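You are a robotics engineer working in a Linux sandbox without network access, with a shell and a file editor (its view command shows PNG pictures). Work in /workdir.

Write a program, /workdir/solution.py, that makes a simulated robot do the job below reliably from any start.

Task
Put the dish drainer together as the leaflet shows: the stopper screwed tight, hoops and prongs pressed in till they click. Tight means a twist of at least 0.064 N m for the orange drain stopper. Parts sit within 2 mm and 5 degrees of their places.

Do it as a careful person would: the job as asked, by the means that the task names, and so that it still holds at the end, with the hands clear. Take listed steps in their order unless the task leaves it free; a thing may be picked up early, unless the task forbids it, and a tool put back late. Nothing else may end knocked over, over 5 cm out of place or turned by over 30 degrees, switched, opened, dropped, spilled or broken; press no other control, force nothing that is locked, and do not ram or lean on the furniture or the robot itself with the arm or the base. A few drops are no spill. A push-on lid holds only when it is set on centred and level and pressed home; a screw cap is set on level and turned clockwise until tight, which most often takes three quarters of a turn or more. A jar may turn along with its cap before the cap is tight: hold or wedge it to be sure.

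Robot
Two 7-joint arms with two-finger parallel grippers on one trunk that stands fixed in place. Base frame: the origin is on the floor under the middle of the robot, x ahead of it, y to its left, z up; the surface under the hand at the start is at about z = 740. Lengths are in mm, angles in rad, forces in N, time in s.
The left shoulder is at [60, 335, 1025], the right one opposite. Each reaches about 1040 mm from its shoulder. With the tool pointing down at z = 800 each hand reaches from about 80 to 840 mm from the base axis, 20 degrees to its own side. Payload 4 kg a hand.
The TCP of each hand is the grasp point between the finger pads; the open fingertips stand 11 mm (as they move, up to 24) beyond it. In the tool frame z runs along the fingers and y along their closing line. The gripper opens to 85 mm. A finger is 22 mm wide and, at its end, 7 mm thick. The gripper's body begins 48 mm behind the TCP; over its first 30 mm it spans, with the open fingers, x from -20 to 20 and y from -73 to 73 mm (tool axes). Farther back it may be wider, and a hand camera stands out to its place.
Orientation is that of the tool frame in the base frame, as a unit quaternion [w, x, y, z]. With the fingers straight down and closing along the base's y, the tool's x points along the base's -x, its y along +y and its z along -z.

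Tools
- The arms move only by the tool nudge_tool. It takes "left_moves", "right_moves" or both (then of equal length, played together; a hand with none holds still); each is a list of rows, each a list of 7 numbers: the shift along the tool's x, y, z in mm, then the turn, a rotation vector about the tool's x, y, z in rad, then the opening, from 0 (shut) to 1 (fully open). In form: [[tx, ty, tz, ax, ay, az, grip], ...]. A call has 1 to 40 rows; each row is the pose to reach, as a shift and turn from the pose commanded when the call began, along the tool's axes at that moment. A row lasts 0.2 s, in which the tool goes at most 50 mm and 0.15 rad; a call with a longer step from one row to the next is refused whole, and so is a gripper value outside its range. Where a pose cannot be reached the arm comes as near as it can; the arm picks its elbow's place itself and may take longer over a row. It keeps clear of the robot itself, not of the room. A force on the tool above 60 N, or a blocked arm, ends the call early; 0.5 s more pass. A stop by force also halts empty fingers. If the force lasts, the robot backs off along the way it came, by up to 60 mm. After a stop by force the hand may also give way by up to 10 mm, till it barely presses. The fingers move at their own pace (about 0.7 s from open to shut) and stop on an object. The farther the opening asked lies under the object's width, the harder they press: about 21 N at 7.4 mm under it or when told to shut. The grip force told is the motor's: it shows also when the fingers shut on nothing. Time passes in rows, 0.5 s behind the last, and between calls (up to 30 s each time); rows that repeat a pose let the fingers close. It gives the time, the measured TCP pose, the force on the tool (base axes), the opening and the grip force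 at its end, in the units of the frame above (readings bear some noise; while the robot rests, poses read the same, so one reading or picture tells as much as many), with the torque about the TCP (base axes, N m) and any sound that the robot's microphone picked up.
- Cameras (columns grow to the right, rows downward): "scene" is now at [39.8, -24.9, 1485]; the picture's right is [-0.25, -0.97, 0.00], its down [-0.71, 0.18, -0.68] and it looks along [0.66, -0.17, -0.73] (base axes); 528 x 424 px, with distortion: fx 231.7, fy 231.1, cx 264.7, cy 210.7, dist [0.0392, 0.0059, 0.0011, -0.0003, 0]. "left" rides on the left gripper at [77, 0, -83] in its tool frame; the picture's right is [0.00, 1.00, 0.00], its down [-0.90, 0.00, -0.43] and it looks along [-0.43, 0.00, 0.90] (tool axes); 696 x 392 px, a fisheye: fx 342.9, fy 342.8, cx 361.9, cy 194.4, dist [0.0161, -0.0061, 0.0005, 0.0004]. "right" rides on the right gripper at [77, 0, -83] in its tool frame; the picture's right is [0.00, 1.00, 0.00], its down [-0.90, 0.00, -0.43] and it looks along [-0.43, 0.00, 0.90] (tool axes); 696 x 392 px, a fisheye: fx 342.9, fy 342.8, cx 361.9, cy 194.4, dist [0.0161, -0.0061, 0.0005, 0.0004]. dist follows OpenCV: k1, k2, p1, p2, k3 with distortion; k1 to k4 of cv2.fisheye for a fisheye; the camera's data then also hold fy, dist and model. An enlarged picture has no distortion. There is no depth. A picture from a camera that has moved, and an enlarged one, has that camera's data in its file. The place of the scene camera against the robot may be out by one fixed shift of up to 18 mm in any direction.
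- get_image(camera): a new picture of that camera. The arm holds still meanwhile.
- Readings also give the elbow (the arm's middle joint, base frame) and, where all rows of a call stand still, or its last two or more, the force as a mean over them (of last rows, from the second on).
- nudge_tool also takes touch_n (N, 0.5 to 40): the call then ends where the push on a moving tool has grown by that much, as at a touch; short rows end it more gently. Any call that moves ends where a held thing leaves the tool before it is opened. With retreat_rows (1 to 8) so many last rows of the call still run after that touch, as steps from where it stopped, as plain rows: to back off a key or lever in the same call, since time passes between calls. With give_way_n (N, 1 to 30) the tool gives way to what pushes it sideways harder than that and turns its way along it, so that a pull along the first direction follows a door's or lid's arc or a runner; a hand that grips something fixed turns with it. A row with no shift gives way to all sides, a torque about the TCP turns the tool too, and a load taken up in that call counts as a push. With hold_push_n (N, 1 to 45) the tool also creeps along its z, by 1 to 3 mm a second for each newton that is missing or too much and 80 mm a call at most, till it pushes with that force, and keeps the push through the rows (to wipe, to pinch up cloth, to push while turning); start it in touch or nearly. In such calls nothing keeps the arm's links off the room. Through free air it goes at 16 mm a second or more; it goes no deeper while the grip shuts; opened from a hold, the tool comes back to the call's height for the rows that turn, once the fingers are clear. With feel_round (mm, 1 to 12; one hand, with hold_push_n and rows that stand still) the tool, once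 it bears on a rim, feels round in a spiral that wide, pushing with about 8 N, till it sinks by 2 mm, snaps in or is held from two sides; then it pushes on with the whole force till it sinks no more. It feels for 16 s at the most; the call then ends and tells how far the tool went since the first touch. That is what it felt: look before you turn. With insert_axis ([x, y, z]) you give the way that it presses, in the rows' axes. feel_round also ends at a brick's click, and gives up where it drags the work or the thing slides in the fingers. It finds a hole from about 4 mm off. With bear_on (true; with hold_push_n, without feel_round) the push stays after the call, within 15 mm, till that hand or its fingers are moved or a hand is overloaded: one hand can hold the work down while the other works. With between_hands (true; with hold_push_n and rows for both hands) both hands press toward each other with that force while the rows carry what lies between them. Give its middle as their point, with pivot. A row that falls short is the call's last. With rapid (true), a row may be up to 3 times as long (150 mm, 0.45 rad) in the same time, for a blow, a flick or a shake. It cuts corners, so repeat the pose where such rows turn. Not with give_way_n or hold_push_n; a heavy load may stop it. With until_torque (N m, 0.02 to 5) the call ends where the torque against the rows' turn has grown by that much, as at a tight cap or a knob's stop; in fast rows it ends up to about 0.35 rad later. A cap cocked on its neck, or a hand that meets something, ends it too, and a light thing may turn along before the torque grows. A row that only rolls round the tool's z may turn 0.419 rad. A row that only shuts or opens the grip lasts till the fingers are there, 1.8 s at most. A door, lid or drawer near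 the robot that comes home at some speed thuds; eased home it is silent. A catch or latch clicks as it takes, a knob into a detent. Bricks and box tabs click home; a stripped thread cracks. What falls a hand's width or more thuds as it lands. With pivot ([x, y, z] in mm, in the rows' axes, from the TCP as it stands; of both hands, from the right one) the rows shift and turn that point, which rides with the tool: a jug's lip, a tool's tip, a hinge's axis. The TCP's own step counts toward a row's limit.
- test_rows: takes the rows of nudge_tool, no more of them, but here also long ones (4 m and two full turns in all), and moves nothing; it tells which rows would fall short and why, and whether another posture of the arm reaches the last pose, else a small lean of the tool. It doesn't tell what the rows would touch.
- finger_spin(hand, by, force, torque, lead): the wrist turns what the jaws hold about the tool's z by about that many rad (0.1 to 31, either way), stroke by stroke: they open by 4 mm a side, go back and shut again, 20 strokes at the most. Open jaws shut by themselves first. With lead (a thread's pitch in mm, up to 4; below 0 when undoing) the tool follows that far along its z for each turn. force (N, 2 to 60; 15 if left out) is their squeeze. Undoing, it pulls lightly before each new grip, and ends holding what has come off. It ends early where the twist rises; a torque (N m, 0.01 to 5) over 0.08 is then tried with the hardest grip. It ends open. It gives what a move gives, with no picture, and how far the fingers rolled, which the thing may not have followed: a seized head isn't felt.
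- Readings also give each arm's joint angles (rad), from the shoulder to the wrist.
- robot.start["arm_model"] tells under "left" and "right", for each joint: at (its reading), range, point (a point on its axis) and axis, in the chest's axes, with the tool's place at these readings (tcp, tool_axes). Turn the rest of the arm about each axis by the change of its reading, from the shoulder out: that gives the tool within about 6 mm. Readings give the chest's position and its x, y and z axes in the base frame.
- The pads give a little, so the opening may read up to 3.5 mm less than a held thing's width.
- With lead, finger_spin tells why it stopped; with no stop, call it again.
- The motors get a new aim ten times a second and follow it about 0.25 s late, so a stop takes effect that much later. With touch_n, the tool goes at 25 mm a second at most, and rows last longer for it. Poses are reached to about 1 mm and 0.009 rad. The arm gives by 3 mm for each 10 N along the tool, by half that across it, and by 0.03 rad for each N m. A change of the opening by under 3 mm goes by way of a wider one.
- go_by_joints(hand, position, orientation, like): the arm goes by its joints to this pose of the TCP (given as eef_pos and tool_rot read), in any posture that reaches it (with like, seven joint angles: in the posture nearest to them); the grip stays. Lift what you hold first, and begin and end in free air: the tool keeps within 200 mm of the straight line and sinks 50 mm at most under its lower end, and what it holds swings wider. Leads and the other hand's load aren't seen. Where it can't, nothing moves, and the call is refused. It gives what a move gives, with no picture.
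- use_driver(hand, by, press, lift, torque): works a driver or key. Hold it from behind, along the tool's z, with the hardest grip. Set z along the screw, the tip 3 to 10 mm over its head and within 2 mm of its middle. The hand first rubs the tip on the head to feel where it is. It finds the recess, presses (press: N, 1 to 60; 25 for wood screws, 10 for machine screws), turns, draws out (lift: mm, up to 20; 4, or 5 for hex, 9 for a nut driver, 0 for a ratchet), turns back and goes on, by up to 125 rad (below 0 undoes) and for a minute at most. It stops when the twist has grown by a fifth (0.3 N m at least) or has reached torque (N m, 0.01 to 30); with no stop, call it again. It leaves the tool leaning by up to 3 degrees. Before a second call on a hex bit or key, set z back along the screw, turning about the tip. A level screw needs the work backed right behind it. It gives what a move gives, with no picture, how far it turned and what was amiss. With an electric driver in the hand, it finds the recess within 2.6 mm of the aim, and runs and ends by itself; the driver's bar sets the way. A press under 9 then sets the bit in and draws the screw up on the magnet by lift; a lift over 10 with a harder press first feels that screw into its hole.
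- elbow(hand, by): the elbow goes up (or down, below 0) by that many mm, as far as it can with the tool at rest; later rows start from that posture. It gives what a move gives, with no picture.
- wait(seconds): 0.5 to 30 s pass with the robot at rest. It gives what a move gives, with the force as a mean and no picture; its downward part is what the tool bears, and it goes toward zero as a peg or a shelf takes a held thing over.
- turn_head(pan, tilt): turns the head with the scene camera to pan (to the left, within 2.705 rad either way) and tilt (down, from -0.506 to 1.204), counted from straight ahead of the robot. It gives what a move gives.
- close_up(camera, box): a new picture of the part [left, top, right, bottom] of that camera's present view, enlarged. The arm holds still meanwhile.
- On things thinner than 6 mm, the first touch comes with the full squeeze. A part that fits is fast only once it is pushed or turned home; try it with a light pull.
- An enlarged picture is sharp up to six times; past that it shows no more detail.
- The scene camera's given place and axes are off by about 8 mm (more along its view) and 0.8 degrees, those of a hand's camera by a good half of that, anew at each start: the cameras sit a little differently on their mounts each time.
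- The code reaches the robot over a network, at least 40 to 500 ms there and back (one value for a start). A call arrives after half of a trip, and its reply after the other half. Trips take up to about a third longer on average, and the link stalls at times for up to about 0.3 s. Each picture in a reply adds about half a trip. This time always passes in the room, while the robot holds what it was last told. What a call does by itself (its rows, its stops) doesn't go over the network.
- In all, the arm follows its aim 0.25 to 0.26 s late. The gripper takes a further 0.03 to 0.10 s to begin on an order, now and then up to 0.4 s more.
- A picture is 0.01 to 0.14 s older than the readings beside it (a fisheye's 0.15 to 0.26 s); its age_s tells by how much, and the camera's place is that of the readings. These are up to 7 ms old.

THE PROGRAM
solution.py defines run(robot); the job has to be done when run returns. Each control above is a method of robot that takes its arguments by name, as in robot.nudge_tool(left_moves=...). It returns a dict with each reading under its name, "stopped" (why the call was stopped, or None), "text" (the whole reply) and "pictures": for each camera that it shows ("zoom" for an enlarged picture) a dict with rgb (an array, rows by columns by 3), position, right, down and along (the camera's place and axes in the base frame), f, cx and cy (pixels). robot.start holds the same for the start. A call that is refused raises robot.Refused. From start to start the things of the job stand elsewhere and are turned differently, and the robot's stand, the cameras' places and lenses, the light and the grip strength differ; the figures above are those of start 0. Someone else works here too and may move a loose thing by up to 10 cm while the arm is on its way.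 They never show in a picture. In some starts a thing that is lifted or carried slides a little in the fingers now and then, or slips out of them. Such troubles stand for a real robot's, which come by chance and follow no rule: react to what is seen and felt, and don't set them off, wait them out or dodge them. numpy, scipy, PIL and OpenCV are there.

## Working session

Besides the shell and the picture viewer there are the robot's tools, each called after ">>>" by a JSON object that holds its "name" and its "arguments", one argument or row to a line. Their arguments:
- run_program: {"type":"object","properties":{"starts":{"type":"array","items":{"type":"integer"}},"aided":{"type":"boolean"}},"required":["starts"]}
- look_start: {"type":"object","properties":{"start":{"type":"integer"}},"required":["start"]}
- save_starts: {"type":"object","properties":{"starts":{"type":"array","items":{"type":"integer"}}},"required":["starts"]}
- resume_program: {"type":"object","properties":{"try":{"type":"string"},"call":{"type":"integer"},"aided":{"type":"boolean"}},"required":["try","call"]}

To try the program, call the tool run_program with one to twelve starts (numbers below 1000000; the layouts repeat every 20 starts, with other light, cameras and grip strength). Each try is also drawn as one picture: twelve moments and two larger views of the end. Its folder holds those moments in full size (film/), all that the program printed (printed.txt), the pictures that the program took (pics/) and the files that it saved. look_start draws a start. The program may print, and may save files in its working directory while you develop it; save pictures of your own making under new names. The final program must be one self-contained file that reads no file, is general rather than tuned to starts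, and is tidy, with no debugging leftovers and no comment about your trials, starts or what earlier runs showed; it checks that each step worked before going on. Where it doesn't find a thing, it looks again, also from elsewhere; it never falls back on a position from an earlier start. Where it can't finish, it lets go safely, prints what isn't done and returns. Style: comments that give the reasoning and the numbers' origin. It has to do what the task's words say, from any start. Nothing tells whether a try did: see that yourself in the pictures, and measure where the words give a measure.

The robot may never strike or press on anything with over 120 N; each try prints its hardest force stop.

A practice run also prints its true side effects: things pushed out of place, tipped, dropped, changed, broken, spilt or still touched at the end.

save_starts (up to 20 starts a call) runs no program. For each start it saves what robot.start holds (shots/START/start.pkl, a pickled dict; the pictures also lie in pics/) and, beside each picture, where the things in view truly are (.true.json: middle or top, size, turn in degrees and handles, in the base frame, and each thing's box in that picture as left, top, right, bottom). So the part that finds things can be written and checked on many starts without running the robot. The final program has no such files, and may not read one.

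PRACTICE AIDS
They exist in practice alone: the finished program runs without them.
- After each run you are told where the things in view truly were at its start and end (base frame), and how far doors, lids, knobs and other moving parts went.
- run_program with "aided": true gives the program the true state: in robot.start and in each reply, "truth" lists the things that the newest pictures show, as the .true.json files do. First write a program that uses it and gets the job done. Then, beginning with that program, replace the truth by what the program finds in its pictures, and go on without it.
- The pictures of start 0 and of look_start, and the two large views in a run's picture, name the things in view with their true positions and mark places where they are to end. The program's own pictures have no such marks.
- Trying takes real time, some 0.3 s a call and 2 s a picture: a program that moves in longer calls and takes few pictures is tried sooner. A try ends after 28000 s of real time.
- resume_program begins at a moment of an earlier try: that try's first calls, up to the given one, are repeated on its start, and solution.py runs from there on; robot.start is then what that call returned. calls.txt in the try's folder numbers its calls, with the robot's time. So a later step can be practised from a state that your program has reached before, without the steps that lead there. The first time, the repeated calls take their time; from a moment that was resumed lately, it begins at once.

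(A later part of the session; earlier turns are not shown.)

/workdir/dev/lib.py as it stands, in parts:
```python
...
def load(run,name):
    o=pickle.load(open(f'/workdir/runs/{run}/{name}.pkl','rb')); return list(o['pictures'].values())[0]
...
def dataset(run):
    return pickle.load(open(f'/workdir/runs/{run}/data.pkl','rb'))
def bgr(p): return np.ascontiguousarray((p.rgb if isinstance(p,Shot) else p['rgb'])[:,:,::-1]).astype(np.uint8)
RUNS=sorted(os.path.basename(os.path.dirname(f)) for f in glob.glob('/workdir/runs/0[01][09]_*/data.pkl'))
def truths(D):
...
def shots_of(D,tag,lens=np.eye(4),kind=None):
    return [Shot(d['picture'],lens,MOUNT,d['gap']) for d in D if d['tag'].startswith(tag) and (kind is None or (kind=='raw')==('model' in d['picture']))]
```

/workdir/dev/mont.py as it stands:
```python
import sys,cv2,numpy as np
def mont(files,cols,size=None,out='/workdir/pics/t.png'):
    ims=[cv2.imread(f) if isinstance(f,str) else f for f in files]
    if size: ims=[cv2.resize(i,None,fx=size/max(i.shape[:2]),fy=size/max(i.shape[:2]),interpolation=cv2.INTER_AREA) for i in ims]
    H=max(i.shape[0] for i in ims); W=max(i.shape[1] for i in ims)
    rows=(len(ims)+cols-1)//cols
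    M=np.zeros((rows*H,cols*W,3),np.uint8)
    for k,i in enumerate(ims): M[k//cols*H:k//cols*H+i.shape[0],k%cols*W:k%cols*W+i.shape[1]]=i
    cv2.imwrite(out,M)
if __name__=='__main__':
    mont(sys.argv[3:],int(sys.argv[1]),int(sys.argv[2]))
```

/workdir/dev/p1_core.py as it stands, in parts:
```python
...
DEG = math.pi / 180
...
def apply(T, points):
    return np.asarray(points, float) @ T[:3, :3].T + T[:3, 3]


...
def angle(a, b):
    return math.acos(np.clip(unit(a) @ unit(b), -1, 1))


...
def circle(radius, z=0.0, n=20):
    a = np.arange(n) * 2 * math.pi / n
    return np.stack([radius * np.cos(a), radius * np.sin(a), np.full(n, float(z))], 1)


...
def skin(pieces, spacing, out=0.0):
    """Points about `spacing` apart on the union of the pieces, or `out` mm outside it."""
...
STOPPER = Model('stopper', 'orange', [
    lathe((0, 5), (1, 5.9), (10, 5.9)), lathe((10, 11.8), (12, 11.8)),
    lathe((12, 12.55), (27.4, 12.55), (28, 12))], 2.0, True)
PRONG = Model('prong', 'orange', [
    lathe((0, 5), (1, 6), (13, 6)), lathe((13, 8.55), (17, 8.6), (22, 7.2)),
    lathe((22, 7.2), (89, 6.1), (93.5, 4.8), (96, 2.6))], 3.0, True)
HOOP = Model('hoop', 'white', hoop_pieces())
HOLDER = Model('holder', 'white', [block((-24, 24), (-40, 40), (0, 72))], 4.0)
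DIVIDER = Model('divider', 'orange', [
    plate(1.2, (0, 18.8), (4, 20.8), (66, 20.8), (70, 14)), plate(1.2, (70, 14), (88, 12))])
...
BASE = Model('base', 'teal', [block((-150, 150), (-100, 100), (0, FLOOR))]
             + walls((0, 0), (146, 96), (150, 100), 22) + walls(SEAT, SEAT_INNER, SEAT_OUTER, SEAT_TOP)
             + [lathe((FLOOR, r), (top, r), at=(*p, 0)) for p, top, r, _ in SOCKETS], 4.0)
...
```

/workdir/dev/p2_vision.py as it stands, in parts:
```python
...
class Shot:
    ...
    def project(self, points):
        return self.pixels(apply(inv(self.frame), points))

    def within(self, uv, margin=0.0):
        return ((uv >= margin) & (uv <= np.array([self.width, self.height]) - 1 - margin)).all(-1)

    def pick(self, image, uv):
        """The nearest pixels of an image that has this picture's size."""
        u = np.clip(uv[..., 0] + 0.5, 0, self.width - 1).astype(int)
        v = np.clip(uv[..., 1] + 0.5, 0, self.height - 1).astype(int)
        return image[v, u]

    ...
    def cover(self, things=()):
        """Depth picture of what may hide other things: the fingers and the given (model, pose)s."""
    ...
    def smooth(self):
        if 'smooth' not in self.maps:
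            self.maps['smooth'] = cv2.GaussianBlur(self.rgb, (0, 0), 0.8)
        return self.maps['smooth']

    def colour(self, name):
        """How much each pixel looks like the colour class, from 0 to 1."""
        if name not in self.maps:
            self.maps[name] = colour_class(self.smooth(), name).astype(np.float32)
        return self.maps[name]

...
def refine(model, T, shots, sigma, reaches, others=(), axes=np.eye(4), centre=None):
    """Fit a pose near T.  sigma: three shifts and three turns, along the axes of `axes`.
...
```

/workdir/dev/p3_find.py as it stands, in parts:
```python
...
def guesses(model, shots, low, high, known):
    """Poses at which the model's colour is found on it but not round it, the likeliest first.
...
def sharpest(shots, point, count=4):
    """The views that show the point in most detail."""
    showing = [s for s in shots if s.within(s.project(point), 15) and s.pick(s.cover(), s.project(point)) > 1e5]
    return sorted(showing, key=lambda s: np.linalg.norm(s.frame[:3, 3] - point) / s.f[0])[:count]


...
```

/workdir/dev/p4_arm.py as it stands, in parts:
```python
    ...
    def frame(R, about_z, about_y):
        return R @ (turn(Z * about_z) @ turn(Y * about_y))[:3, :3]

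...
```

View /workdir/start0/pics/000_scene.png

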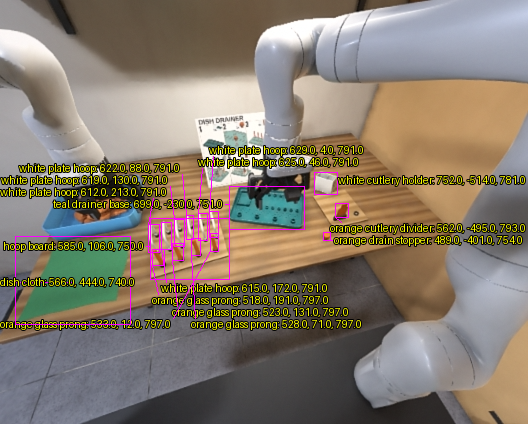

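```bash
cd /workdir; cat truth.py; python3 truth.py; ls runs shots; nproc
```

```text
import json,glob
def things(s):
    out={}
    for c in ['scene','left','right']:
        for t in json.load(open(f'/workdir/shots/{s}/pics/000_{c}.true.json'))['things']:
            out[(t['name'],tuple(t['centre']))]=t
    return list(out.values())
if __name__=='__main__':
  import pickle
  for s in range(20):
    T=things(s)
    d=pickle.load(open(f'shots/{s}/start.pkl','rb'))
    print('---',s,d['left_eef_pos'],d['right_eef_pos'])
    seen={}
    for t in T:
        seen.setdefault(t['name'],[]).append(t)
    for n,l in seen.items():
        t=l[0]
        print('  ',len(l),n,t['centre'],t.get('size'),t.get('yaw'),t.get('tilt'))
--- 0 [502.2, 207.3, 1043.2] [425.5, -174.2, 1059.0]
   1 teal drainer base [699.0, -230.0, 751.0] [300.0, 200.0, 22.0] 67.0 0
   1 white cutlery holder [752.0, -514.0, 781.0] [48.0, 80.0, 72.0] 131.0 7
   1 orange cutlery divider [562.0, -495.0, 793.0] [42.0, 2.0, 88.0] -88.0 0
   6 white plate hoop [612.0, 213.0, 791.0] [11.0, 91.0, 84.0] -85.0 0
   4 orange glass prong [518.0, 191.0, 797.0] [17.0, 17.0, 96.0] 95.0 0
   1 orange drain stopper [489.0, -401.0, 754.0] [25.0, 25.0, 28.0] 13.0 0
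   1 hoop board [585.0, 106.0, 750.0] [260.0, 190.0, 21.0] -85.0 0
   1 dish cloth [566.0, 444.0, 740.0] None None None
--- 1 [476.8, 260.4, 1068.8] [441.1, -129.9, 1061.1]
   1 teal drainer base [587.0, -243.0, 751.0] [300.0, 200.0, 22.0] 83.0 0
   1 white cutlery holder [368.0, -366.0, 776.0] [48.0, 80.0, 72.0] -65.0 0
   1 orange cutlery divider [429.0, -488.0, 793.0] [42.0, 2.0, 88.0] -91.0 0
   6 white plate hoop [544.0, 236.0, 791.0] [11.0, 91.0, 84.0] -86.0 0
   4 orange glass prong [451.0, 215.0, 797.0] [17.0, 17.0, 96.0] 94.0 0
   1 orange drain stopper [618.0, -460.0, 754.0] [25.0, 25.0, 28.0] 31.0 0
   1 hoop board [517.0, 129.0, 750.0] [260.0, 190.0, 21.0] -86.0 0
   1 dish cloth [466.0, 444.0, 740.0] None None None
--- 2 [474.1, 265.6, 1048.3] [491.0, -232.8, 1022.0]
   1 teal drainer base [514.0, -224.0, 751.0] [300.0, 200.0, 22.0] 145.0 0
   1 white cutlery holder [478.0, -560.0, 785.0] [48.0, 80.0, 72.0] 80.0 0
   1 orange cutlery divider [431.0, -472.0, 793.0] [42.0, 2.0, 88.0] -96.0 0
   6 white plate hoop [550.0, 214.0, 791.0] [11.0, 91.0, 84.0] -86.0 0
   4 orange glass prong [456.0, 193.0, 797.0] [17.0, 17.0, 96.0] 94.0 0
   1 orange drain stopper [635.0, -513.0, 754.0] [25.0, 25.0, 28.0] 32.0 0
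   1 hoop board [522.0, 107.0, 750.0] [260.0, 190.0, 21.0] -86.0 0
   1 dish cloth [466.0, 444.0, 740.0] None None None
--- 3 [485.5, 357.6, 1026.2] [454.0, -71.5, 1037.8]
   1 teal drainer base [391.0, -167.0, 751.0] [300.0, 200.0, 22.0] 86.0 0
   1 white cutlery holder [516.0, -391.0, 785.0] [48.0, 80.0, 72.0] 72.0 0
   1 orange cutlery divider [379.0, -424.0, 793.0] [42.0, 2.0, 88.0] -88.0 0
   6 white plate hoop [447.0, 266.0, 791.0] [11.0, 91.0, 84.0] -76.0 0
   4 orange glass prong [358.0, 229.0, 797.0] [17.0, 17.0, 96.0] 104.0 0
   1 orange drain stopper [411.0, -423.0, 763.0] [25.0, 25.0, 28.0] 82.0 0
   1 dish cloth [416.0, 494.0, 740.0] None None None
   1 hoop board [437.0, 156.0, 750.0] [260.0, 190.0, 21.0] -76.0 0
--- 4 [490.5, 234.3, 1035.1] [423.2, -180.1, 1062.7]
   1 teal drainer base [671.0, -226.0, 751.0] [300.0, 200.0, 22.0] 89.0 0
   1 white cutlery holder [731.0, -507.0, 785.0] [48.0, 80.0, 72.0] 15.0 0
   1 orange cutlery divider [670.0, -484.0, 793.0] [42.0, 2.0, 88.0] -85.0 0
   6 white plate hoop [731.0, 214.0, 791.0] [11.0, 91.0, 84.0] -81.0 0
   4 orange glass prong [639.0, 184.0, 797.0] [17.0, 17.0, 96.0] 99.0 0
   1 orange drain stopper [596.0, -476.0, 754.0] [25.0, 25.0, 28.0] -75.0 0
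   1 hoop board [712.0, 104.0, 750.0] [260.0, 190.0, 21.0] -81.0 0
   1 dish cloth [666.0, 444.0, 740.0] None None None
--- 5 [491.7, 231.1, 1024.3] [517.5, -165.8, 1006.0]
   1 teal drainer base [409.0, -186.0, 751.0] [300.0, 200.0, 22.0] 179.0 0
   1 white cutlery holder [408.0, -478.0, 785.0] [48.0, 80.0, 72.0] -128.0 0
   1 orange cutlery divider [333.0, -386.0, 793.0] [42.0, 2.0, 88.0] -98.0 0
   6 white plate hoop [426.0, 263.0, 791.0] [11.0, 91.0, 84.0] -83.0 0
   4 orange glass prong [334.0, 237.0, 797.0] [17.0, 17.0, 96.0] 97.0 0
   1 orange drain stopper [386.0, -326.0, 753.0] [25.0, 25.0, 28.0] -15.0 90
   1 hoop board [404.0, 155.0, 750.0] [260.0, 190.0, 21.0] -83.0 0
   1 dish drainer leaflet [783.0, -234.0, 873.0] [420.0, 193.0, 265.0] -96.0 0
--- 6 [499.1, 215.2, 1036.2] [499.5, -214.4, 1047.0]
   1 teal drainer base [527.0, -223.0, 751.0] [300.0, 200.0, 22.0] 18.0 0
   1 white cutlery holder [509.0, -598.0, 785.0] [48.0, 80.0, 72.0] 147.0 0
   1 orange cutlery divider [387.0, -523.0, 793.0] [42.0, 2.0, 88.0] -93.0 0
   6 white plate hoop [471.0, 184.0, 791.0] [11.0, 91.0, 84.0] -85.0 0
   4 orange glass prong [378.0, 161.0, 797.0] [17.0, 17.0, 96.0] 95.0 0
   1 orange drain stopper [512.0, -429.0, 754.0] [25.0, 25.0, 28.0] -120.0 0
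   1 hoop board [445.0, 76.0, 750.0] [260.0, 190.0, 21.0] -85.0 0
   1 dish cloth [416.0, 394.0, 740.0] None None None
--- 7 [511.2, 363.6, 1032.1] [433.3, -153.5, 1069.3]
   1 teal drainer base [495.0, -194.0, 751.0] [300.0, 200.0, 22.0] 179.0 0
   1 white cutlery holder [580.0, -476.0, 776.0] [48.0, 80.0, 72.0] -161.0 0
   1 orange cutlery divider [380.0, -430.0, 793.0] [42.0, 2.0, 88.0] -93.0 0
   6 white plate hoop [471.0, 279.0, 791.0] [11.0, 91.0, 84.0] -88.0 0
   4 orange glass prong [377.0, 261.0, 797.0] [17.0, 17.0, 96.0] 92.0 0
   1 orange drain stopper [516.0, -416.0, 763.0] [25.0, 25.0, 28.0] 82.0 0
   1 dish cloth [416.0, 494.0, 740.0] None None None
   1 orange t-shirt [711.0, 479.0, 775.0] None None None
--- 8 [515.8, 171.1, 992.3] [496.6, -221.5, 1060.6]
   1 teal drainer base [475.0, -277.0, 751.0] [300.0, 200.0, 22.0] -19.0 0
   1 white cutlery holder [519.0, -607.0, 782.0] [48.0, 80.0, 72.0] 81.0 8
   1 orange cutlery divider [330.0, -538.0, 793.0] [42.0, 2.0, 88.0] -83.0 0
   6 white plate hoop [441.0, 187.0, 791.0] [11.0, 91.0, 84.0] -94.0 0
   4 orange glass prong [345.0, 178.0, 797.0] [17.0, 17.0, 96.0] 86.0 0
   1 orange drain stopper [251.0, -444.0, 754.0] [25.0, 25.0, 28.0] 14.0 0
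   1 hoop board [399.0, 85.0, 750.0] [260.0, 190.0, 21.0] -94.0 0
   1 orange t-shirt [661.0, 379.0, 775.0] None None None
--- 9 [527.8, 129.4, 985.6] [512.9, -360.4, 1024.3]
   1 teal drainer base [511.0, -303.0, 751.0] [300.0, 200.0, 22.0] -92.0 0
   1 white cutlery holder [316.0, -536.0, 776.0] [48.0, 80.0, 72.0] 88.0 0
   1 orange cutlery divider [417.0, -572.0, 793.0] [42.0, 2.0, 88.0] -90.0 0
   6 white plate hoop [510.0, 116.0, 791.0] [11.0, 91.0, 84.0] -96.0 0
   4 orange glass prong [414.0, 111.0, 797.0] [17.0, 17.0, 96.0] 84.0 0
   1 orange drain stopper [339.0, -686.0, 754.0] [25.0, 25.0, 28.0] -127.0 0
   1 hoop board [464.0, 15.0, 750.0] [260.0, 190.0, 21.0] -96.0 0
   1 orange t-shirt [711.0, 329.0, 775.0] None None None
--- 10 [511.7, 183.2, 994.2] [536.0, -325.8, 1003.6]
   1 teal drainer base [497.0, -270.0, 751.0] [300.0, 200.0, 22.0] 169.0 0
   1 white cutlery holder [512.0, -580.0, 782.0] [48.0, 80.0, 72.0] -160.0 13
   1 orange cutlery divider [325.0, -529.0, 793.0] [42.0, 2.0, 88.0] -80.0 0
   6 white plate hoop [429.0, 172.0, 791.0] [11.0, 91.0, 84.0] -81.0 0
   4 orange glass prong [337.0, 143.0, 797.0] [17.0, 17.0, 96.0] 99.0 0
   1 orange drain stopper [469.0, -488.0, 763.0] [25.0, 25.0, 28.0] 155.0 0
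   1 hoop board [411.0, 63.0, 750.0] [260.0, 190.0, 21.0] -81.0 0
   1 dish drainer leaflet [780.0, -250.0, 873.0] [420.0, 193.0, 265.0] -90.0 0
--- 11 [525.7, 137.7, 1025.4] [468.9, -275.4, 1038.5]
   1 teal drainer base [417.0, -297.0, 751.0] [300.0, 200.0, 22.0] 156.0 0
   1 white cutlery holder [412.0, -701.0, 782.0] [48.0, 80.0, 72.0] 129.0 8
   1 orange cutlery divider [336.0, -536.0, 793.0] [42.0, 2.0, 88.0] -106.0 0
   6 white plate hoop [411.0, 179.0, 791.0] [11.0, 91.0, 84.0] -86.0 0
   4 orange glass prong [317.0, 157.0, 797.0] [17.0, 17.0, 96.0] 94.0 0
   1 orange drain stopper [237.0, -550.0, 754.0] [25.0, 25.0, 28.0] -101.0 0
   1 hoop board [384.0, 72.0, 750.0] [260.0, 190.0, 21.0] -86.0 0
   1 orange t-shirt [661.0, 379.0, 775.0] None None None
--- 12 [535.4, 326.2, 987.9] [500.9, -210.6, 1047.6]
   1 teal drainer base [465.0, -210.0, 751.0] [300.0, 200.0, 22.0] -81.0 0
   1 white cutlery holder [382.0, -500.0, 785.0] [48.0, 80.0, 72.0] 3.0 0
   1 orange cutlery divider [327.0, -517.0, 793.0] [42.0, 2.0, 88.0] -74.0 0
   6 white plate hoop [444.0, 211.0, 791.0] [11.0, 91.0, 84.0] -100.0 0
   4 orange glass prong [348.0, 213.0, 797.0] [17.0, 17.0, 96.0] 80.0 0
   1 orange drain stopper [501.0, -508.0, 752.0] [25.0, 25.0, 28.0] -107.0 65
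   1 orange t-shirt [661.0, 429.0, 775.0] None None None
   1 blue washing tub [650.0, 430.0, 775.0] [290.0, 260.0, 70.0] -90.0 0
--- 13 [468.1, 276.0, 1015.2] [514.5, -175.2, 977.6]
   1 teal drainer base [435.0, -204.0, 751.0] [300.0, 200.0, 22.0] 91.0 0
   1 white cutlery holder [246.0, -485.0, 776.0] [48.0, 80.0, 72.0] 175.0 0
   1 orange cutlery divider [354.0, -544.0, 793.0] [42.0, 2.0, 88.0] -60.0 0
   6 white plate hoop [443.0, 224.0, 791.0] [11.0, 91.0, 84.0] -94.0 0
   4 orange glass prong [347.0, 216.0, 797.0] [17.0, 17.0, 96.0] 86.0 0
   1 orange drain stopper [488.0, -392.0, 754.0] [25.0, 25.0, 28.0] -137.0 0
   1 dish drainer leaflet [762.0, -174.0, 873.0] [420.0, 193.0, 265.0] -93.0 0
   1 hoop board [401.0, 122.0, 750.0] [260.0, 190.0, 21.0] -94.0 0
--- 14 [451.8, 84.3, 1058.1] [465.5, -280.7, 1025.8]
   1 teal drainer base [500.0, -334.0, 751.0] [300.0, 200.0, 22.0] -158.0 0
   1 white cutlery holder [468.0, -632.0, 785.0] [48.0, 80.0, 72.0] 17.0 0
   1 orange cutlery divider [409.0, -559.0, 793.0] [42.0, 2.0, 88.0] -102.0 0
   6 white plate hoop [496.0, 136.0, 791.0] [11.0, 91.0, 84.0] -93.0 0
   4 orange glass prong [401.0, 126.0, 797.0] [17.0, 17.0, 96.0] 87.0 0
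   1 orange drain stopper [290.0, -438.0, 754.0] [25.0, 25.0, 28.0] -150.0 0
   1 hoop board [456.0, 33.0, 750.0] [260.0, 190.0, 21.0] -93.0 0
   1 dish drainer leaflet [804.0, -397.0, 873.0] [420.0, 193.0, 265.0] -91.0 0
--- 15 [488.6, 237.7, 1043.2] [510.8, -185.7, 1001.4]
   1 teal drainer base [411.0, -198.0, 751.0] [300.0, 200.0, 22.0] -90.0 0
   1 white cutlery holder [256.0, -348.0, 776.0] [48.0, 80.0, 72.0] 161.0 0
   1 orange cutlery divider [363.0, -497.0, 793.0] [42.0, 2.0, 88.0] -77.0 0
   6 white plate hoop [418.0, 231.0, 791.0] [11.0, 91.0, 84.0] -94.0 0
   4 orange glass prong [322.0, 222.0, 797.0] [17.0, 17.0, 96.0] 86.0 0
   1 orange drain stopper [509.0, -377.0, 754.0] [25.0, 25.0, 28.0] 170.0 0
   1 dish drainer leaflet [768.0, -108.0, 873.0] [420.0, 193.0, 265.0] -109.0 0
   1 hoop board [376.0, 129.0, 750.0] [260.0, 190.0, 21.0] -94.0 0
--- 16 [532.9, 105.4, 1024.3] [567.0, -389.7, 1005.5]
   1 teal drainer base [506.0, -312.0, 751.0] [300.0, 200.0, 22.0] -16.0 0
   1 white cutlery holder [497.0, -634.0, 785.0] [48.0, 80.0, 72.0] -49.0 0
   1 orange cutlery divider [383.0, -540.0, 793.0] [42.0, 2.0, 88.0] -97.0 0
   6 white plate hoop [510.0, 113.0, 791.0] [11.0, 91.0, 84.0] -93.0 0
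   4 orange glass prong [414.0, 102.0, 797.0] [17.0, 17.0, 96.0] 87.0 0
   1 orange drain stopper [291.0, -512.0, 754.0] [25.0, 25.0, 28.0] 178.0 0
   1 hoop board [470.0, 9.0, 750.0] [260.0, 190.0, 21.0] -93.0 0
   1 dish drainer leaflet [830.0, -252.0, 873.0] [420.0, 193.0, 265.0] -92.0 0
--- 17 [500.4, 212.6, 1033.1] [506.4, -196.8, 999.0]
   1 teal drainer base [509.0, -200.0, 751.0] [300.0, 200.0, 22.0] 89.0 0
   1 white cutlery holder [341.0, -266.0, 776.0] [48.0, 80.0, 72.0] -55.0 0
   1 orange cutlery divider [339.0, -456.0, 793.0] [42.0, 2.0, 88.0] -107.0 0
   6 white plate hoop [414.0, 213.0, 791.0] [11.0, 91.0, 84.0] -85.0 0
   4 orange glass prong [321.0, 190.0, 797.0] [17.0, 17.0, 96.0] 95.0 0
   1 orange drain stopper [425.0, -590.0, 763.0] [25.0, 25.0, 28.0] -18.0 0
   1 dish drainer leaflet [772.0, -152.0, 873.0] [420.0, 193.0, 265.0] -85.0 0
   1 hoop board [388.0, 106.0, 750.0] [260.0, 190.0, 21.0] -85.0 0
--- 18 [486.8, 241.1, 983.0] [490.7, -233.9, 1041.5]
   1 teal drainer base [517.0, -219.0, 751.0] [300.0, 200.0, 22.0] 2.0 0
   1 white cutlery holder [458.0, -667.0, 776.0] [48.0, 80.0, 72.0] -76.0 0
   1 orange cutlery divider [381.0, -498.0, 793.0] [42.0, 2.0, 88.0] -80.0 0
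   6 white plate hoop [496.0, 179.0, 791.0] [11.0, 91.0, 84.0] -87.0 0
   4 orange glass prong [402.0, 158.0, 797.0] [17.0, 17.0, 96.0] 93.0 0
   1 orange drain stopper [287.0, -495.0, 754.0] [25.0, 25.0, 28.0] -170.0 180
   1 hoop board [467.0, 72.0, 750.0] [260.0, 190.0, 21.0] -87.0 0
   1 dish cloth [416.0, 394.0, 740.0] None None None
--- 19 [433.6, 153.2, 1054.5] [424.3, -177.3, 1063.9]
   1 teal drainer base [589.0, -200.0, 751.0] [300.0, 200.0, 22.0] 178.0 0
   1 white cutlery holder [485.0, -451.0, 782.0] [48.0, 80.0, 72.0] 80.0 11
   1 orange cutlery divider [423.0, -526.0, 793.0] [42.0, 2.0, 88.0] -80.0 0
   6 white plate hoop [544.0, 170.0, 791.0] [11.0, 91.0, 84.0] -86.0 0
   4 orange glass prong [450.0, 149.0, 797.0] [17.0, 17.0, 96.0] 94.0 0
   1 orange drain stopper [642.0, -503.0, 754.0] [25.0, 25.0, 28.0] -50.0 0
   1 hoop board [516.0, 63.0, 750.0] [260.0, 190.0, 21.0] -86.0 0
   1 dish cloth [466.0, 394.0, 740.0] None None None
runs:
002_start3
003_start3
004_start3
005_start3
006_start3
007_start3
008_start3
009_start0
009_start11
009_start12
009_start5
010_start101
010_start103
010_start104
010_start108
010_start110
010_start117
010_start118
010_start119

shots:
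0
1
10
11
12
13
14
15
16
17
18
19
2
3
4
5
6
7
8
9
2
```

```bash
cd /workdir/dev; cat > v1.py <<'E'
from lib import *
run=sys.argv[1]; D=dataset(run)
S=shots_of(D,'over')+shots_of(D,'sur')+shots_of(D,'cal',kind='raw')
mont([bgr(s) for s in S][:9],3,640)
E
python3 v1.py 009_start11
```

```text
(no output)
```

View /workdir/pics/t.png

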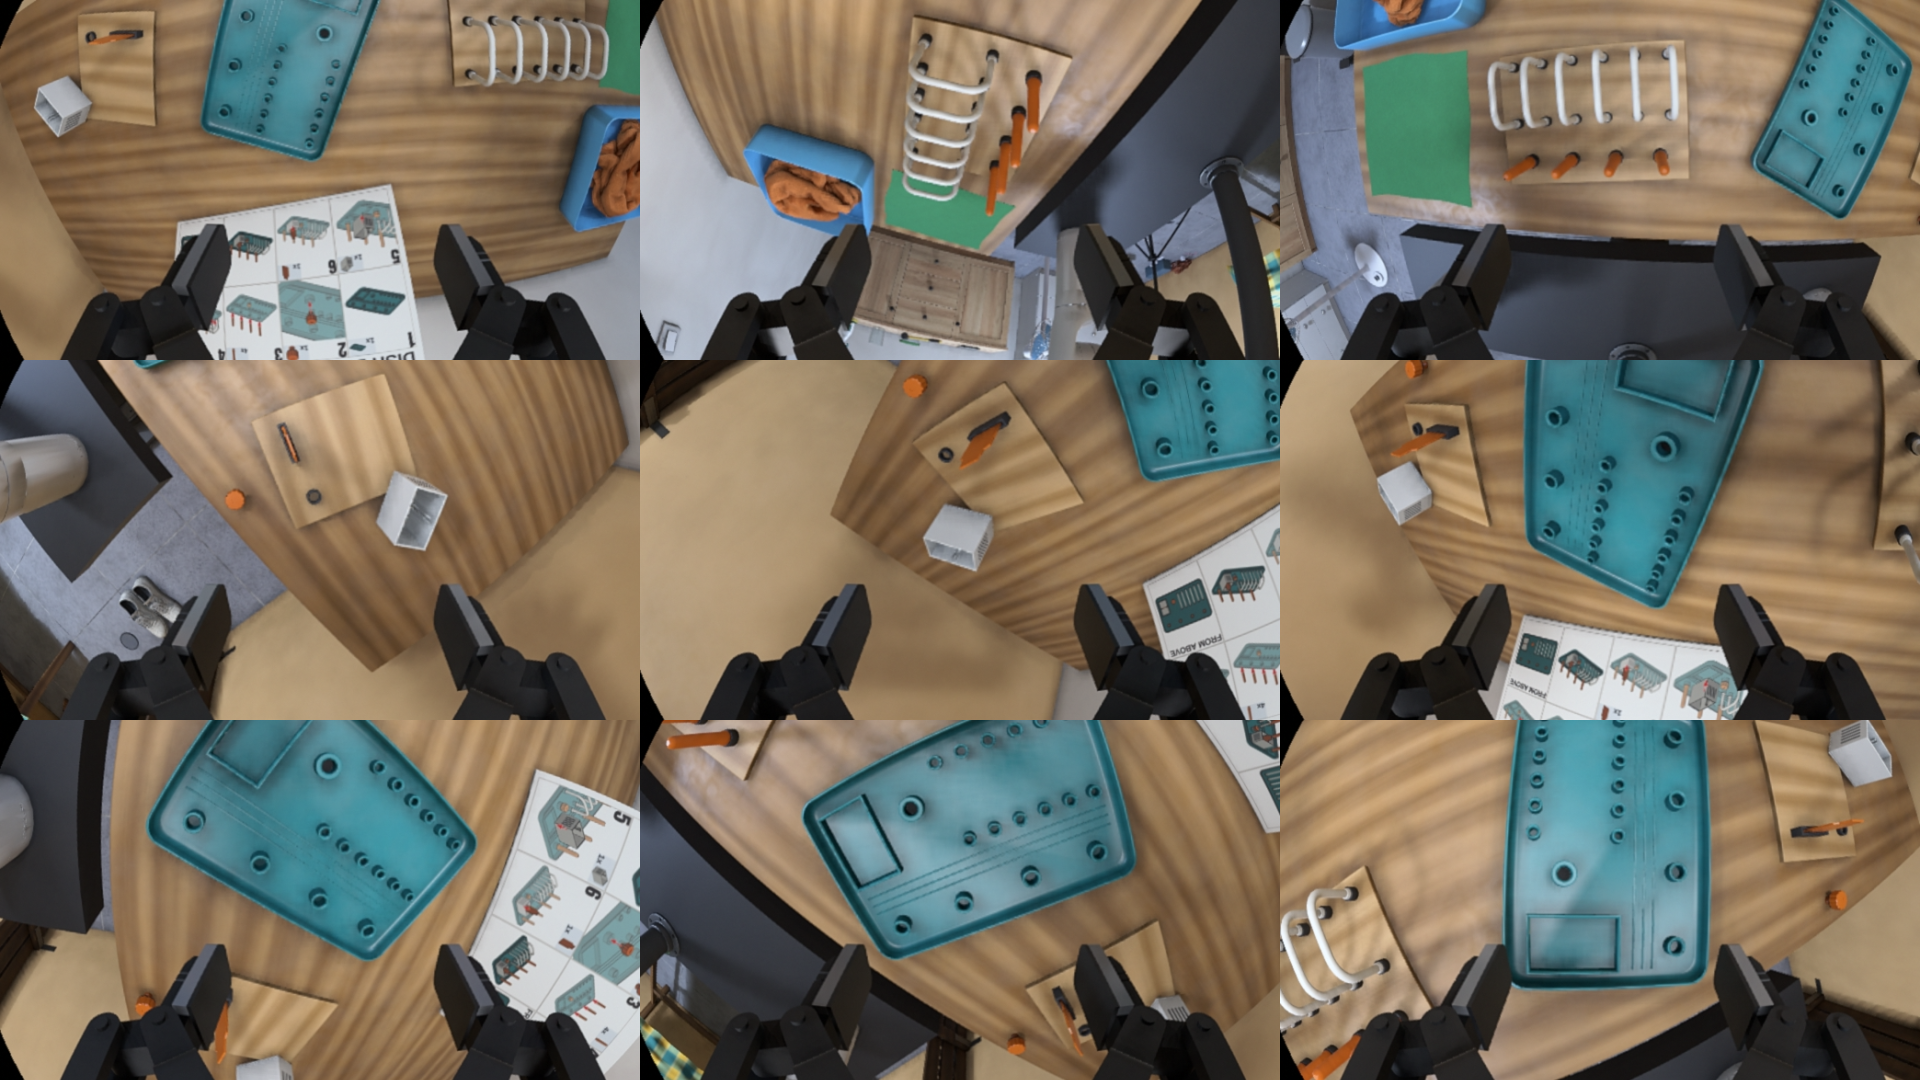

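```bash
cd /workdir/dev; cat > v2.py <<'E'
from lib import *
cal=pickle.load(open('cal.pkl','rb'))
ims=[]
for run in ['009_start11','010_start101','010_start118']:
    D=dataset(run); L,B=cal[run]; TT=truths(D); S=shots_of(D,'sur',L)+shots_of(D,'over',L)+shots_of(D,'cal',L,'raw')
    c=B[:3,3]+(-60,-280,0); h=np.array((260,280,0))
    G=guesses(HOLDER,S,c-h,c+h+(0,0,116),[])
    t=np.array(TT['white cutlery holder'][0]['centre'])
    print(run,t,len(G))
    for T in G[:5]:
        v=sharpest(S,apply(T,HOLDER.centre)); F,q=refine(HOLDER,T,v,(3,3,3,.05,.05,.05),(5,3,2,1.5))
        print('  ',apply(T,HOLDER.centre).round(),round(angle(T[:3,2],Z)/DEG),len(v),apply(F,HOLDER.centre).round(),round(q,2))
    for s in sharpest(S,t):
        u,v=s.project(t).astype(int); a=np.hstack([bgr(s),(s.colour('white')[...,None]*255).repeat(3,2).astype(np.uint8)]) 
        crop=lambda im:cv2.resize(cv2.getRectSubPix(im,(140,140),(float(u),float(v))),(240,240))
        ims.append(np.hstack([crop(bgr(s)),crop((s.colour('white')[...,None]*255).repeat(3,2).astype(np.uint8))]))
mont(ims,4)
E
python3 v2.py
```

```text
009_start11 [ 412. -701.  782.] 127
   [ 440. -736.  781.] 87 4 [ 441. -736.  781.] 0.09
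   [ 407. -702.  800.] 9 4 [ 407. -701.  798.] 0.26
   [ 408. -705.  790.] 10 4 [ 407. -706.  791.] 0.2
   [ 446. -723.  783.] 84 4 [ 444. -724.  781.] 0.12
   [ 440. -726.  785.] 89 4 [ 440. -726.  785.] 0.09
010_start101 [ 368. -366.  776.] 123
   [ 367. -357.  809.] 63 4 [ 366. -356.  808.] 0.15
   [ 373. -371.  792.] 117 4 [ 373. -373.  793.] 0.28
   [ 367. -365.  781.] 177 4 [ 368. -366.  777.] 0.53
   [ 821. -481.  778.] 4 4 [ 821. -480.  778.] 0.13
   [ 811. -439.  781.] 4 4 [ 813. -439.  782.] 0.19
010_start118 [ 458. -667.  776.] 180
   [ 456. -655.  783.] 89 4 [ 456. -656.  784.] 0.21
   [ 455. -663.  783.] 91 4 [ 455. -664.  784.] 0.25
   [ 749. -514.  777.] 3 3 [ 749. -514.  778.] 0.26
   [ 454. -656.  789.] 91 4 [ 456. -656.  789.] 0.27
   [ 458. -662.  783.] 168 4 [ 458. -663.  781.] 0.35
```

View /workdir/pics/t.png

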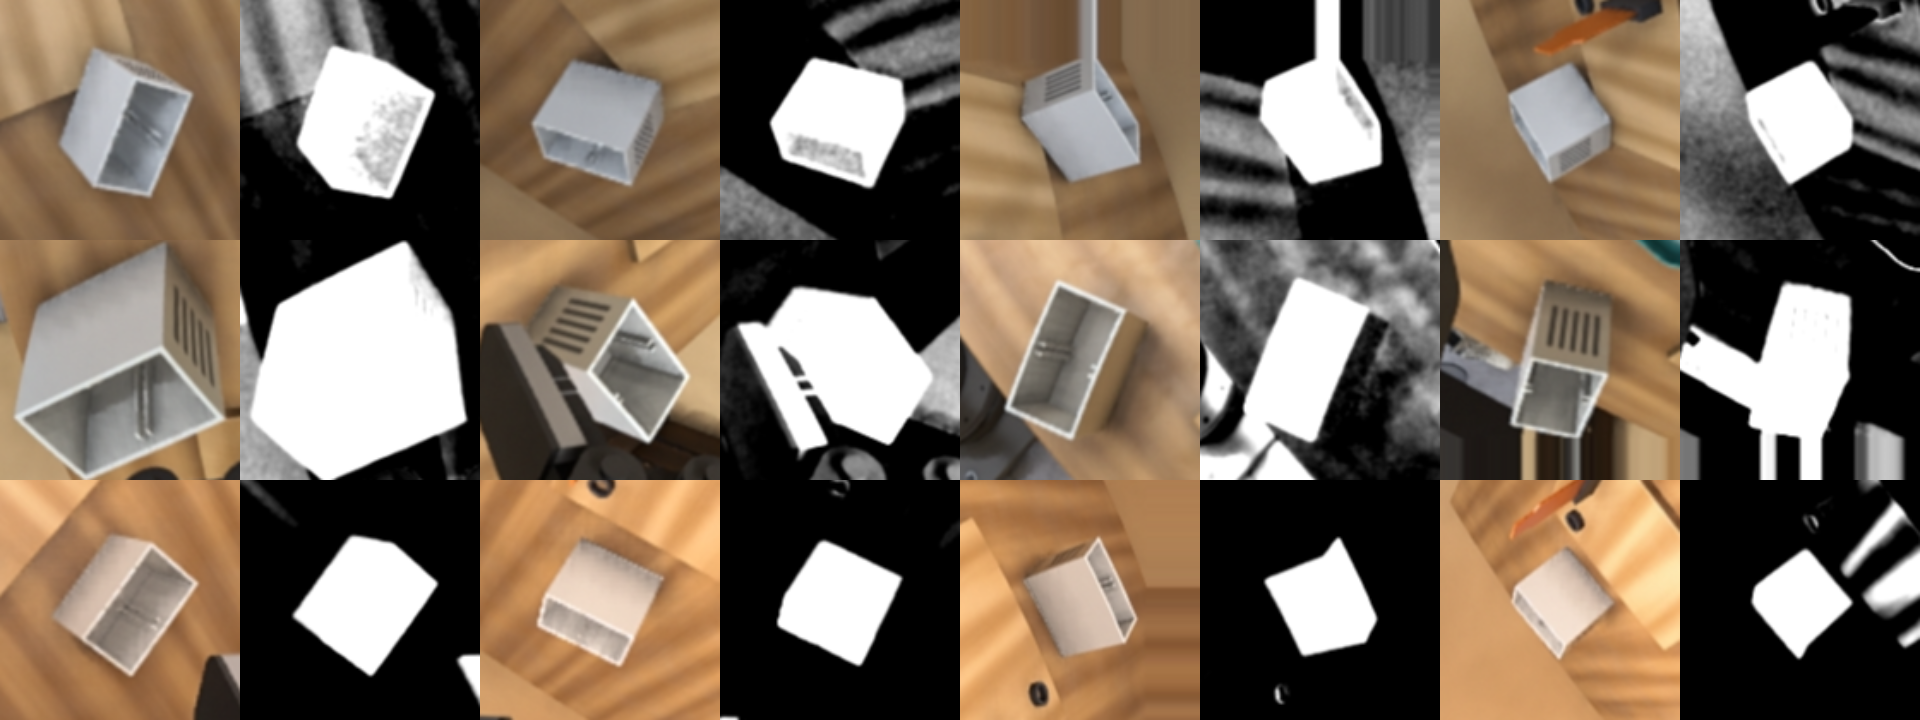

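```bash
cd /workdir/dev; cat t7.py; python3 -c "
import pickle
p=pickle.load(open('poses.pkl','rb')); print(type(p), list(p.items())[0] if isinstance(p,dict) else p[0])
s=pickle.load(open('samples.pkl','rb')); print(type(s), list(s.keys())[:10])
" | cut -c1-600 | head -30
```

```text
from lib import *
cal=pickle.load(open('cal.pkl','rb'))
NAMES={'white plate hoop':(HOOP,90),'orange glass prong':(PRONG,0),'white cutlery holder':(HOLDER,0),'orange cutlery divider':(DIVIDER,0),'orange drain stopper':(STOPPER,0)}
out={}; samples={}
for run in RUNS:
    D=dataset(run); L,B=cal[run]; TT=truths(D); S=shots_of(D,'',L); things=[]
    for n,(m,dy) in NAMES.items():
        for t in TT[n]:
            if t.get('tilt',0)>3: continue
            things.append([m,shift(t['centre'])@turn(Z*(t['yaw']+dy)*DEG)@shift(-m.centre)])
    qs={}
    for i,(m,T) in enumerate(things):
        near=[s for s in S if s.within(s.project(apply(T,m.centre)),10) and np.linalg.norm(s.frame[:3,3]-T[:3,3])<480]
        oth=[o for j,o in enumerate(things) if j!=i and np.linalg.norm(o[1][:3,3]-T[:3,3])<130]
        T1,q=refine(m,T,near,(2,2,2,.02,.02,.02),(2,1.2,1),oth)
        qs.setdefault(m.name,[]).append((q,*(apply(T1,m.centre)-apply(T,m.centre))))
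        things[i][1]=T1
        core=m.skin if m is HOLDER else apply(np.eye(4),np.array([p.mean(0) for p in m.pieces]))
        if m is HOLDER: core=m.centre+(m.skin[::15]-m.centre)*.85
        for s in near:
            p=apply(T1,core); uv=s.project(p); d=np.linalg.norm(p-s.frame[:3,3],axis=1)
            ok=s.within(uv,3)&(s.pick(s.cover(oth),uv)>1e5)
            samples.setdefault(m.name,[]).append(s.pick(s.smooth(),uv[ok]))
    rng=np.random.default_rng(0)
    for s in S:
        p=np.c_[B[0,3]+rng.uniform(-130,100,150),B[1,3]+rng.uniform(-450,400,150),np.full(150,740)]
        uv=s.project(p); ok=s.within(uv,3)&(s.pick(cv2.erode(s.cover(things+[(BASE,B)]),np.ones((15,15))),uv)>1e5)
        samples.setdefault('wood',[]).append(s.pick(s.smooth(),uv[ok]))
        p=apply(B,np.c_[rng.uniform(-140,140,60),rng.uniform(-90,90,60),np.full(60,8)]); uv=s.project(p); ok=s.within(uv,3)&(s.pick(s.cover(things),uv)>1e5)
        samples.setdefault('base',[]).append(s.pick(s.smooth(),uv[ok]))
    out[run]=[(m.name,T) for m,T in things]
    print(run,{k:np.round(np.mean(v,0),2).tolist() for k,v in qs.items()})
pickle.dump(out,open('poses.pkl','wb')); samples={k:np.vstack(v) for k,v in samples.items()}; pickle.dump(samples,open('samples.pkl','wb'))
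im=np.full((700,1500,3),255,np.uint8); col=dict(wood=(60,120,120),base=(160,160,0),hoop=(255,0,0),holder=(255,0,255),prong=(0,0,255),stopper=(0,160,0),divider=(0,0,0))
for k,c in col.items():
    v=samples[k]+4; v=v[np.random.permutation(len(v))[:6000 if k in('wood','base') else 1500]]
    for r,g,b in v:
        cv2.circle(im,(int(g/r*500),int(700-b/r*500)),1,c,-1); cv2.circle(im,(int(800+r*2.6),int(700-g/r*500)),1,c,-1)
for t in np.arange(0,1.5,.1): cv2.line(im,(int(t*500),0),(int(t*500),700),(200,200,200)); cv2.line(im,(0,int(700-t*500)),(1500,int(700-t*500)),(200,200,200)); cv2.putText(im,'%.1f'%t,(int(t*500),695),0,.4,(0,0,0)); cv2.putText(im,'%.1f'%t,(0,int(700-t*500)),0,.4,(0,0,0))
cv2.imwrite('/workdir/pics/t.png',im)
<class 'dict'> ('009_start0', [('hoop', array([[ 9.96801140e-01, -7.98851026e-02,  2.42035181e-03,
         6.12749512e+02],
       [ 7.98948604e-02,  9.96794253e-01, -4.24598143e-03,
         2.14037409e+02],
       [-2.07340211e-03,  4.42577280e-03,  9.99988057e-01,
         7.48386624e+02],
       [ 0.00000000e+00,  0.00000000e+00,  0.00000000e+00,
         1.00000000e+00]])), ('hoop', array([[ 9.96743603e-01, -8.06176559e-02, -1.72703307e-03,
         6.16561808e+02],
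       [ 8.06050054e-02,  9.96725280e-01, -6.44582018e-03,
         1.72311558e+02],
       [ 2.24102443e-03,  6.28562252e-03,  9.99977734e-01,
         7.48398519e+02],
       [ 0.00000000e+00,  0.00000000e+00,  0.00000000e+00,
         1.00000000e+00]])), ('hoop', array([[ 9.96428971e-01, -8.43474258e-02, -3.84939598e-03,
         6.19927498e+02],
       [ 8.43267725e-02,  9.96424350e-01, -5.24494581e-03,
         1.30165520e+02],
       [ 4.27802957e-03,  4.90160882e-03,  9.99978836e-01,
         7.48435577e+02],
       [ 0.00000000e+00,  0.00000000e+00,  0.00000000e+00,
         1.00000000e+00]])), ('hoop', array([[ 9.96168992e-01, -8.74350063e-02, -1.56797036e-03,
         6.23086479e+02],
       [ 8.74257461e-02,  9.96157303e-01, -5.23137395e-03,
         8.82923593e+01],
       [ 2.01935034e-03,  5.07425154e-03,  9.99985087e-01,
         7.48383714e+02],
       [ 0.00000000e+00,  0.00000000e+00,  0.00000000e+00,
         1.00000000e+00]])), ('hoop', array([[ 9.96657685e-01, -8.16506970e-02,  2.57356626e-03,
         6.26151987e+02],
```

```bash
cd /workdir/dev; cat > t11.py <<'E'
from lib import *
cal=pickle.load(open('cal.pkl','rb')); poses=pickle.load(open('poses.pkl','rb'))
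M={m.name:m for m in (HOOP,PRONG,HOLDER,DIVIDER,STOPPER)}
ims=[]; allS={}
for run in RUNS:
    D=dataset(run); L,B=cal[run]; S=shots_of(D,'',L); things=[(M[n],T) for n,T in poses[run]]; samples={}
    for i,(m,T1) in enumerate(things):
        near=[s for s in S if s.within(s.project(apply(T1,m.centre)),10) and np.linalg.norm(s.frame[:3,3]-T1[:3,3])<480]
        oth=[o for j,o in enumerate(things) if j!=i and np.linalg.norm(o[1][:3,3]-T1[:3,3])<130]
        core=np.array([p.mean(0) for p in m.pieces])
        if m is HOLDER: core=m.centre+(m.skin[::15]-m.centre)*.85
        for s in near:
            p=apply(T1,core); uv=s.project(p)
            ok=s.within(uv,3)&(s.pick(s.cover(oth),uv)>1e5)
            samples.setdefault(m.name,[]).append(s.pick(s.smooth(),uv[ok]))
    rng=np.random.default_rng(0); meds=[]
    for s in S:
        p=np.c_[B[0,3]+rng.uniform(-130,100,150),B[1,3]+rng.uniform(-450,400,150),np.full(150,740)]
        uv=s.project(p); ok=s.within(uv,3)&(s.pick(cv2.erode(s.cover(things+[(BASE,B)]),np.ones((15,15))),uv)>1e5)
        v=s.pick(s.smooth(),uv[ok]); samples.setdefault('wood',[]).append(v)
        if ok.sum()>30: meds.append(np.median(v[:,1:]/v[:,:1],0))
        p=apply(B,np.c_[rng.uniform(-140,140,60),rng.uniform(-90,90,60),np.full(60,8)]); uv=s.project(p); ok=s.within(uv,3)&(s.pick(s.cover(things),uv)>1e5)
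        samples.setdefault('base',[]).append(s.pick(s.smooth(),uv[ok]))
    samples={k:np.vstack(v)+4 for k,v in samples.items()}; allS[run]=samples
    w=samples['wood']; print(run,'wood',np.median(w[:,1:]/w[:,:1],0).round(2),np.median(w[:,0]).round(),'per picture sd',np.std(meds,0).round(3),'hoop',np.median(samples['hoop'][:,1:]/samples['hoop'][:,:1],0).round(2))
    im=np.full((420,480,3),255,np.uint8); col=dict(wood=(60,160,200),base=(160,160,0),hoop=(255,0,0),holder=(255,0,255),prong=(0,0,255),stopper=(0,160,0),divider=(0,0,0))
    for t in np.arange(0,1.5,.1): cv2.line(im,(int((t-.3)*480),0),(int((t-.3)*480),700),(220,220,220)); cv2.line(im,(0,int(420-t*320)),(1500,int(420-t*320)),(220,220,220)); cv2.putText(im,'%.1f'%t,(int((t-.3)*480),415),0,.35,(0,0,0)); cv2.putText(im,'%.1f'%t,(0,int(420-t*320)),0,.35,(0,0,0))
    for k,c in col.items():
        v=samples.get(k,np.zeros((0,3))); v=v[np.random.permutation(len(v))[:1500 if k in('wood','base') else 400]]
        for r,g,b in v: cv2.circle(im,(int((g/r-.3)*480),int(420-b/r*320)),1,c,-1)
    cv2.putText(im,run,(60,20),0,.6,(0,0,0)); ims.append(im)
pickle.dump(allS,open('samples.pkl','wb'))
mont(ims,4)
E
python3 t11.py
```

```text
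009_start0 wood [0.78 0.54] 198.0 per picture sd [0.007 0.016] hoop [0.94 0.86]
009_start11 wood [0.82 0.61] 153.0 per picture sd [0.018 0.036] hoop [1.   0.99]
009_start12 wood [0.73 0.49] 209.0 per picture sd [0.006 0.012] hoop [0.89 0.81]
009_start5 wood [0.75 0.51] 188.0 per picture sd [0.013 0.026] hoop [0.91 0.82]
010_start101 wood [0.78 0.53] 200.0 per picture sd [0.012 0.028] hoop [0.96 0.88]
010_start103 wood [0.74 0.5 ] 189.0 per picture sd [0.019 0.044] hoop [0.9  0.81]
010_start104 wood [0.79 0.59] 181.0 per picture sd [0.017 0.039] hoop [0.96 0.93]
010_start108 wood [0.77 0.53] 176.0 per picture sd [0.01  0.017] hoop [0.94 0.87]
010_start110 wood [0.76 0.54] 152.0 per picture sd [0.01  0.019] hoop [0.94 0.9 ]
010_start117 wood [0.73 0.49] 200.0 per picture sd [0.014 0.023] hoop [0.9  0.82]
010_start118 wood [0.74 0.5 ] 215.0 per picture sd [0.016 0.028] hoop [0.9  0.81]
010_start119 wood [0.79 0.57] 179.0 per picture sd [0.009 0.016] hoop [0.97 0.93]
```

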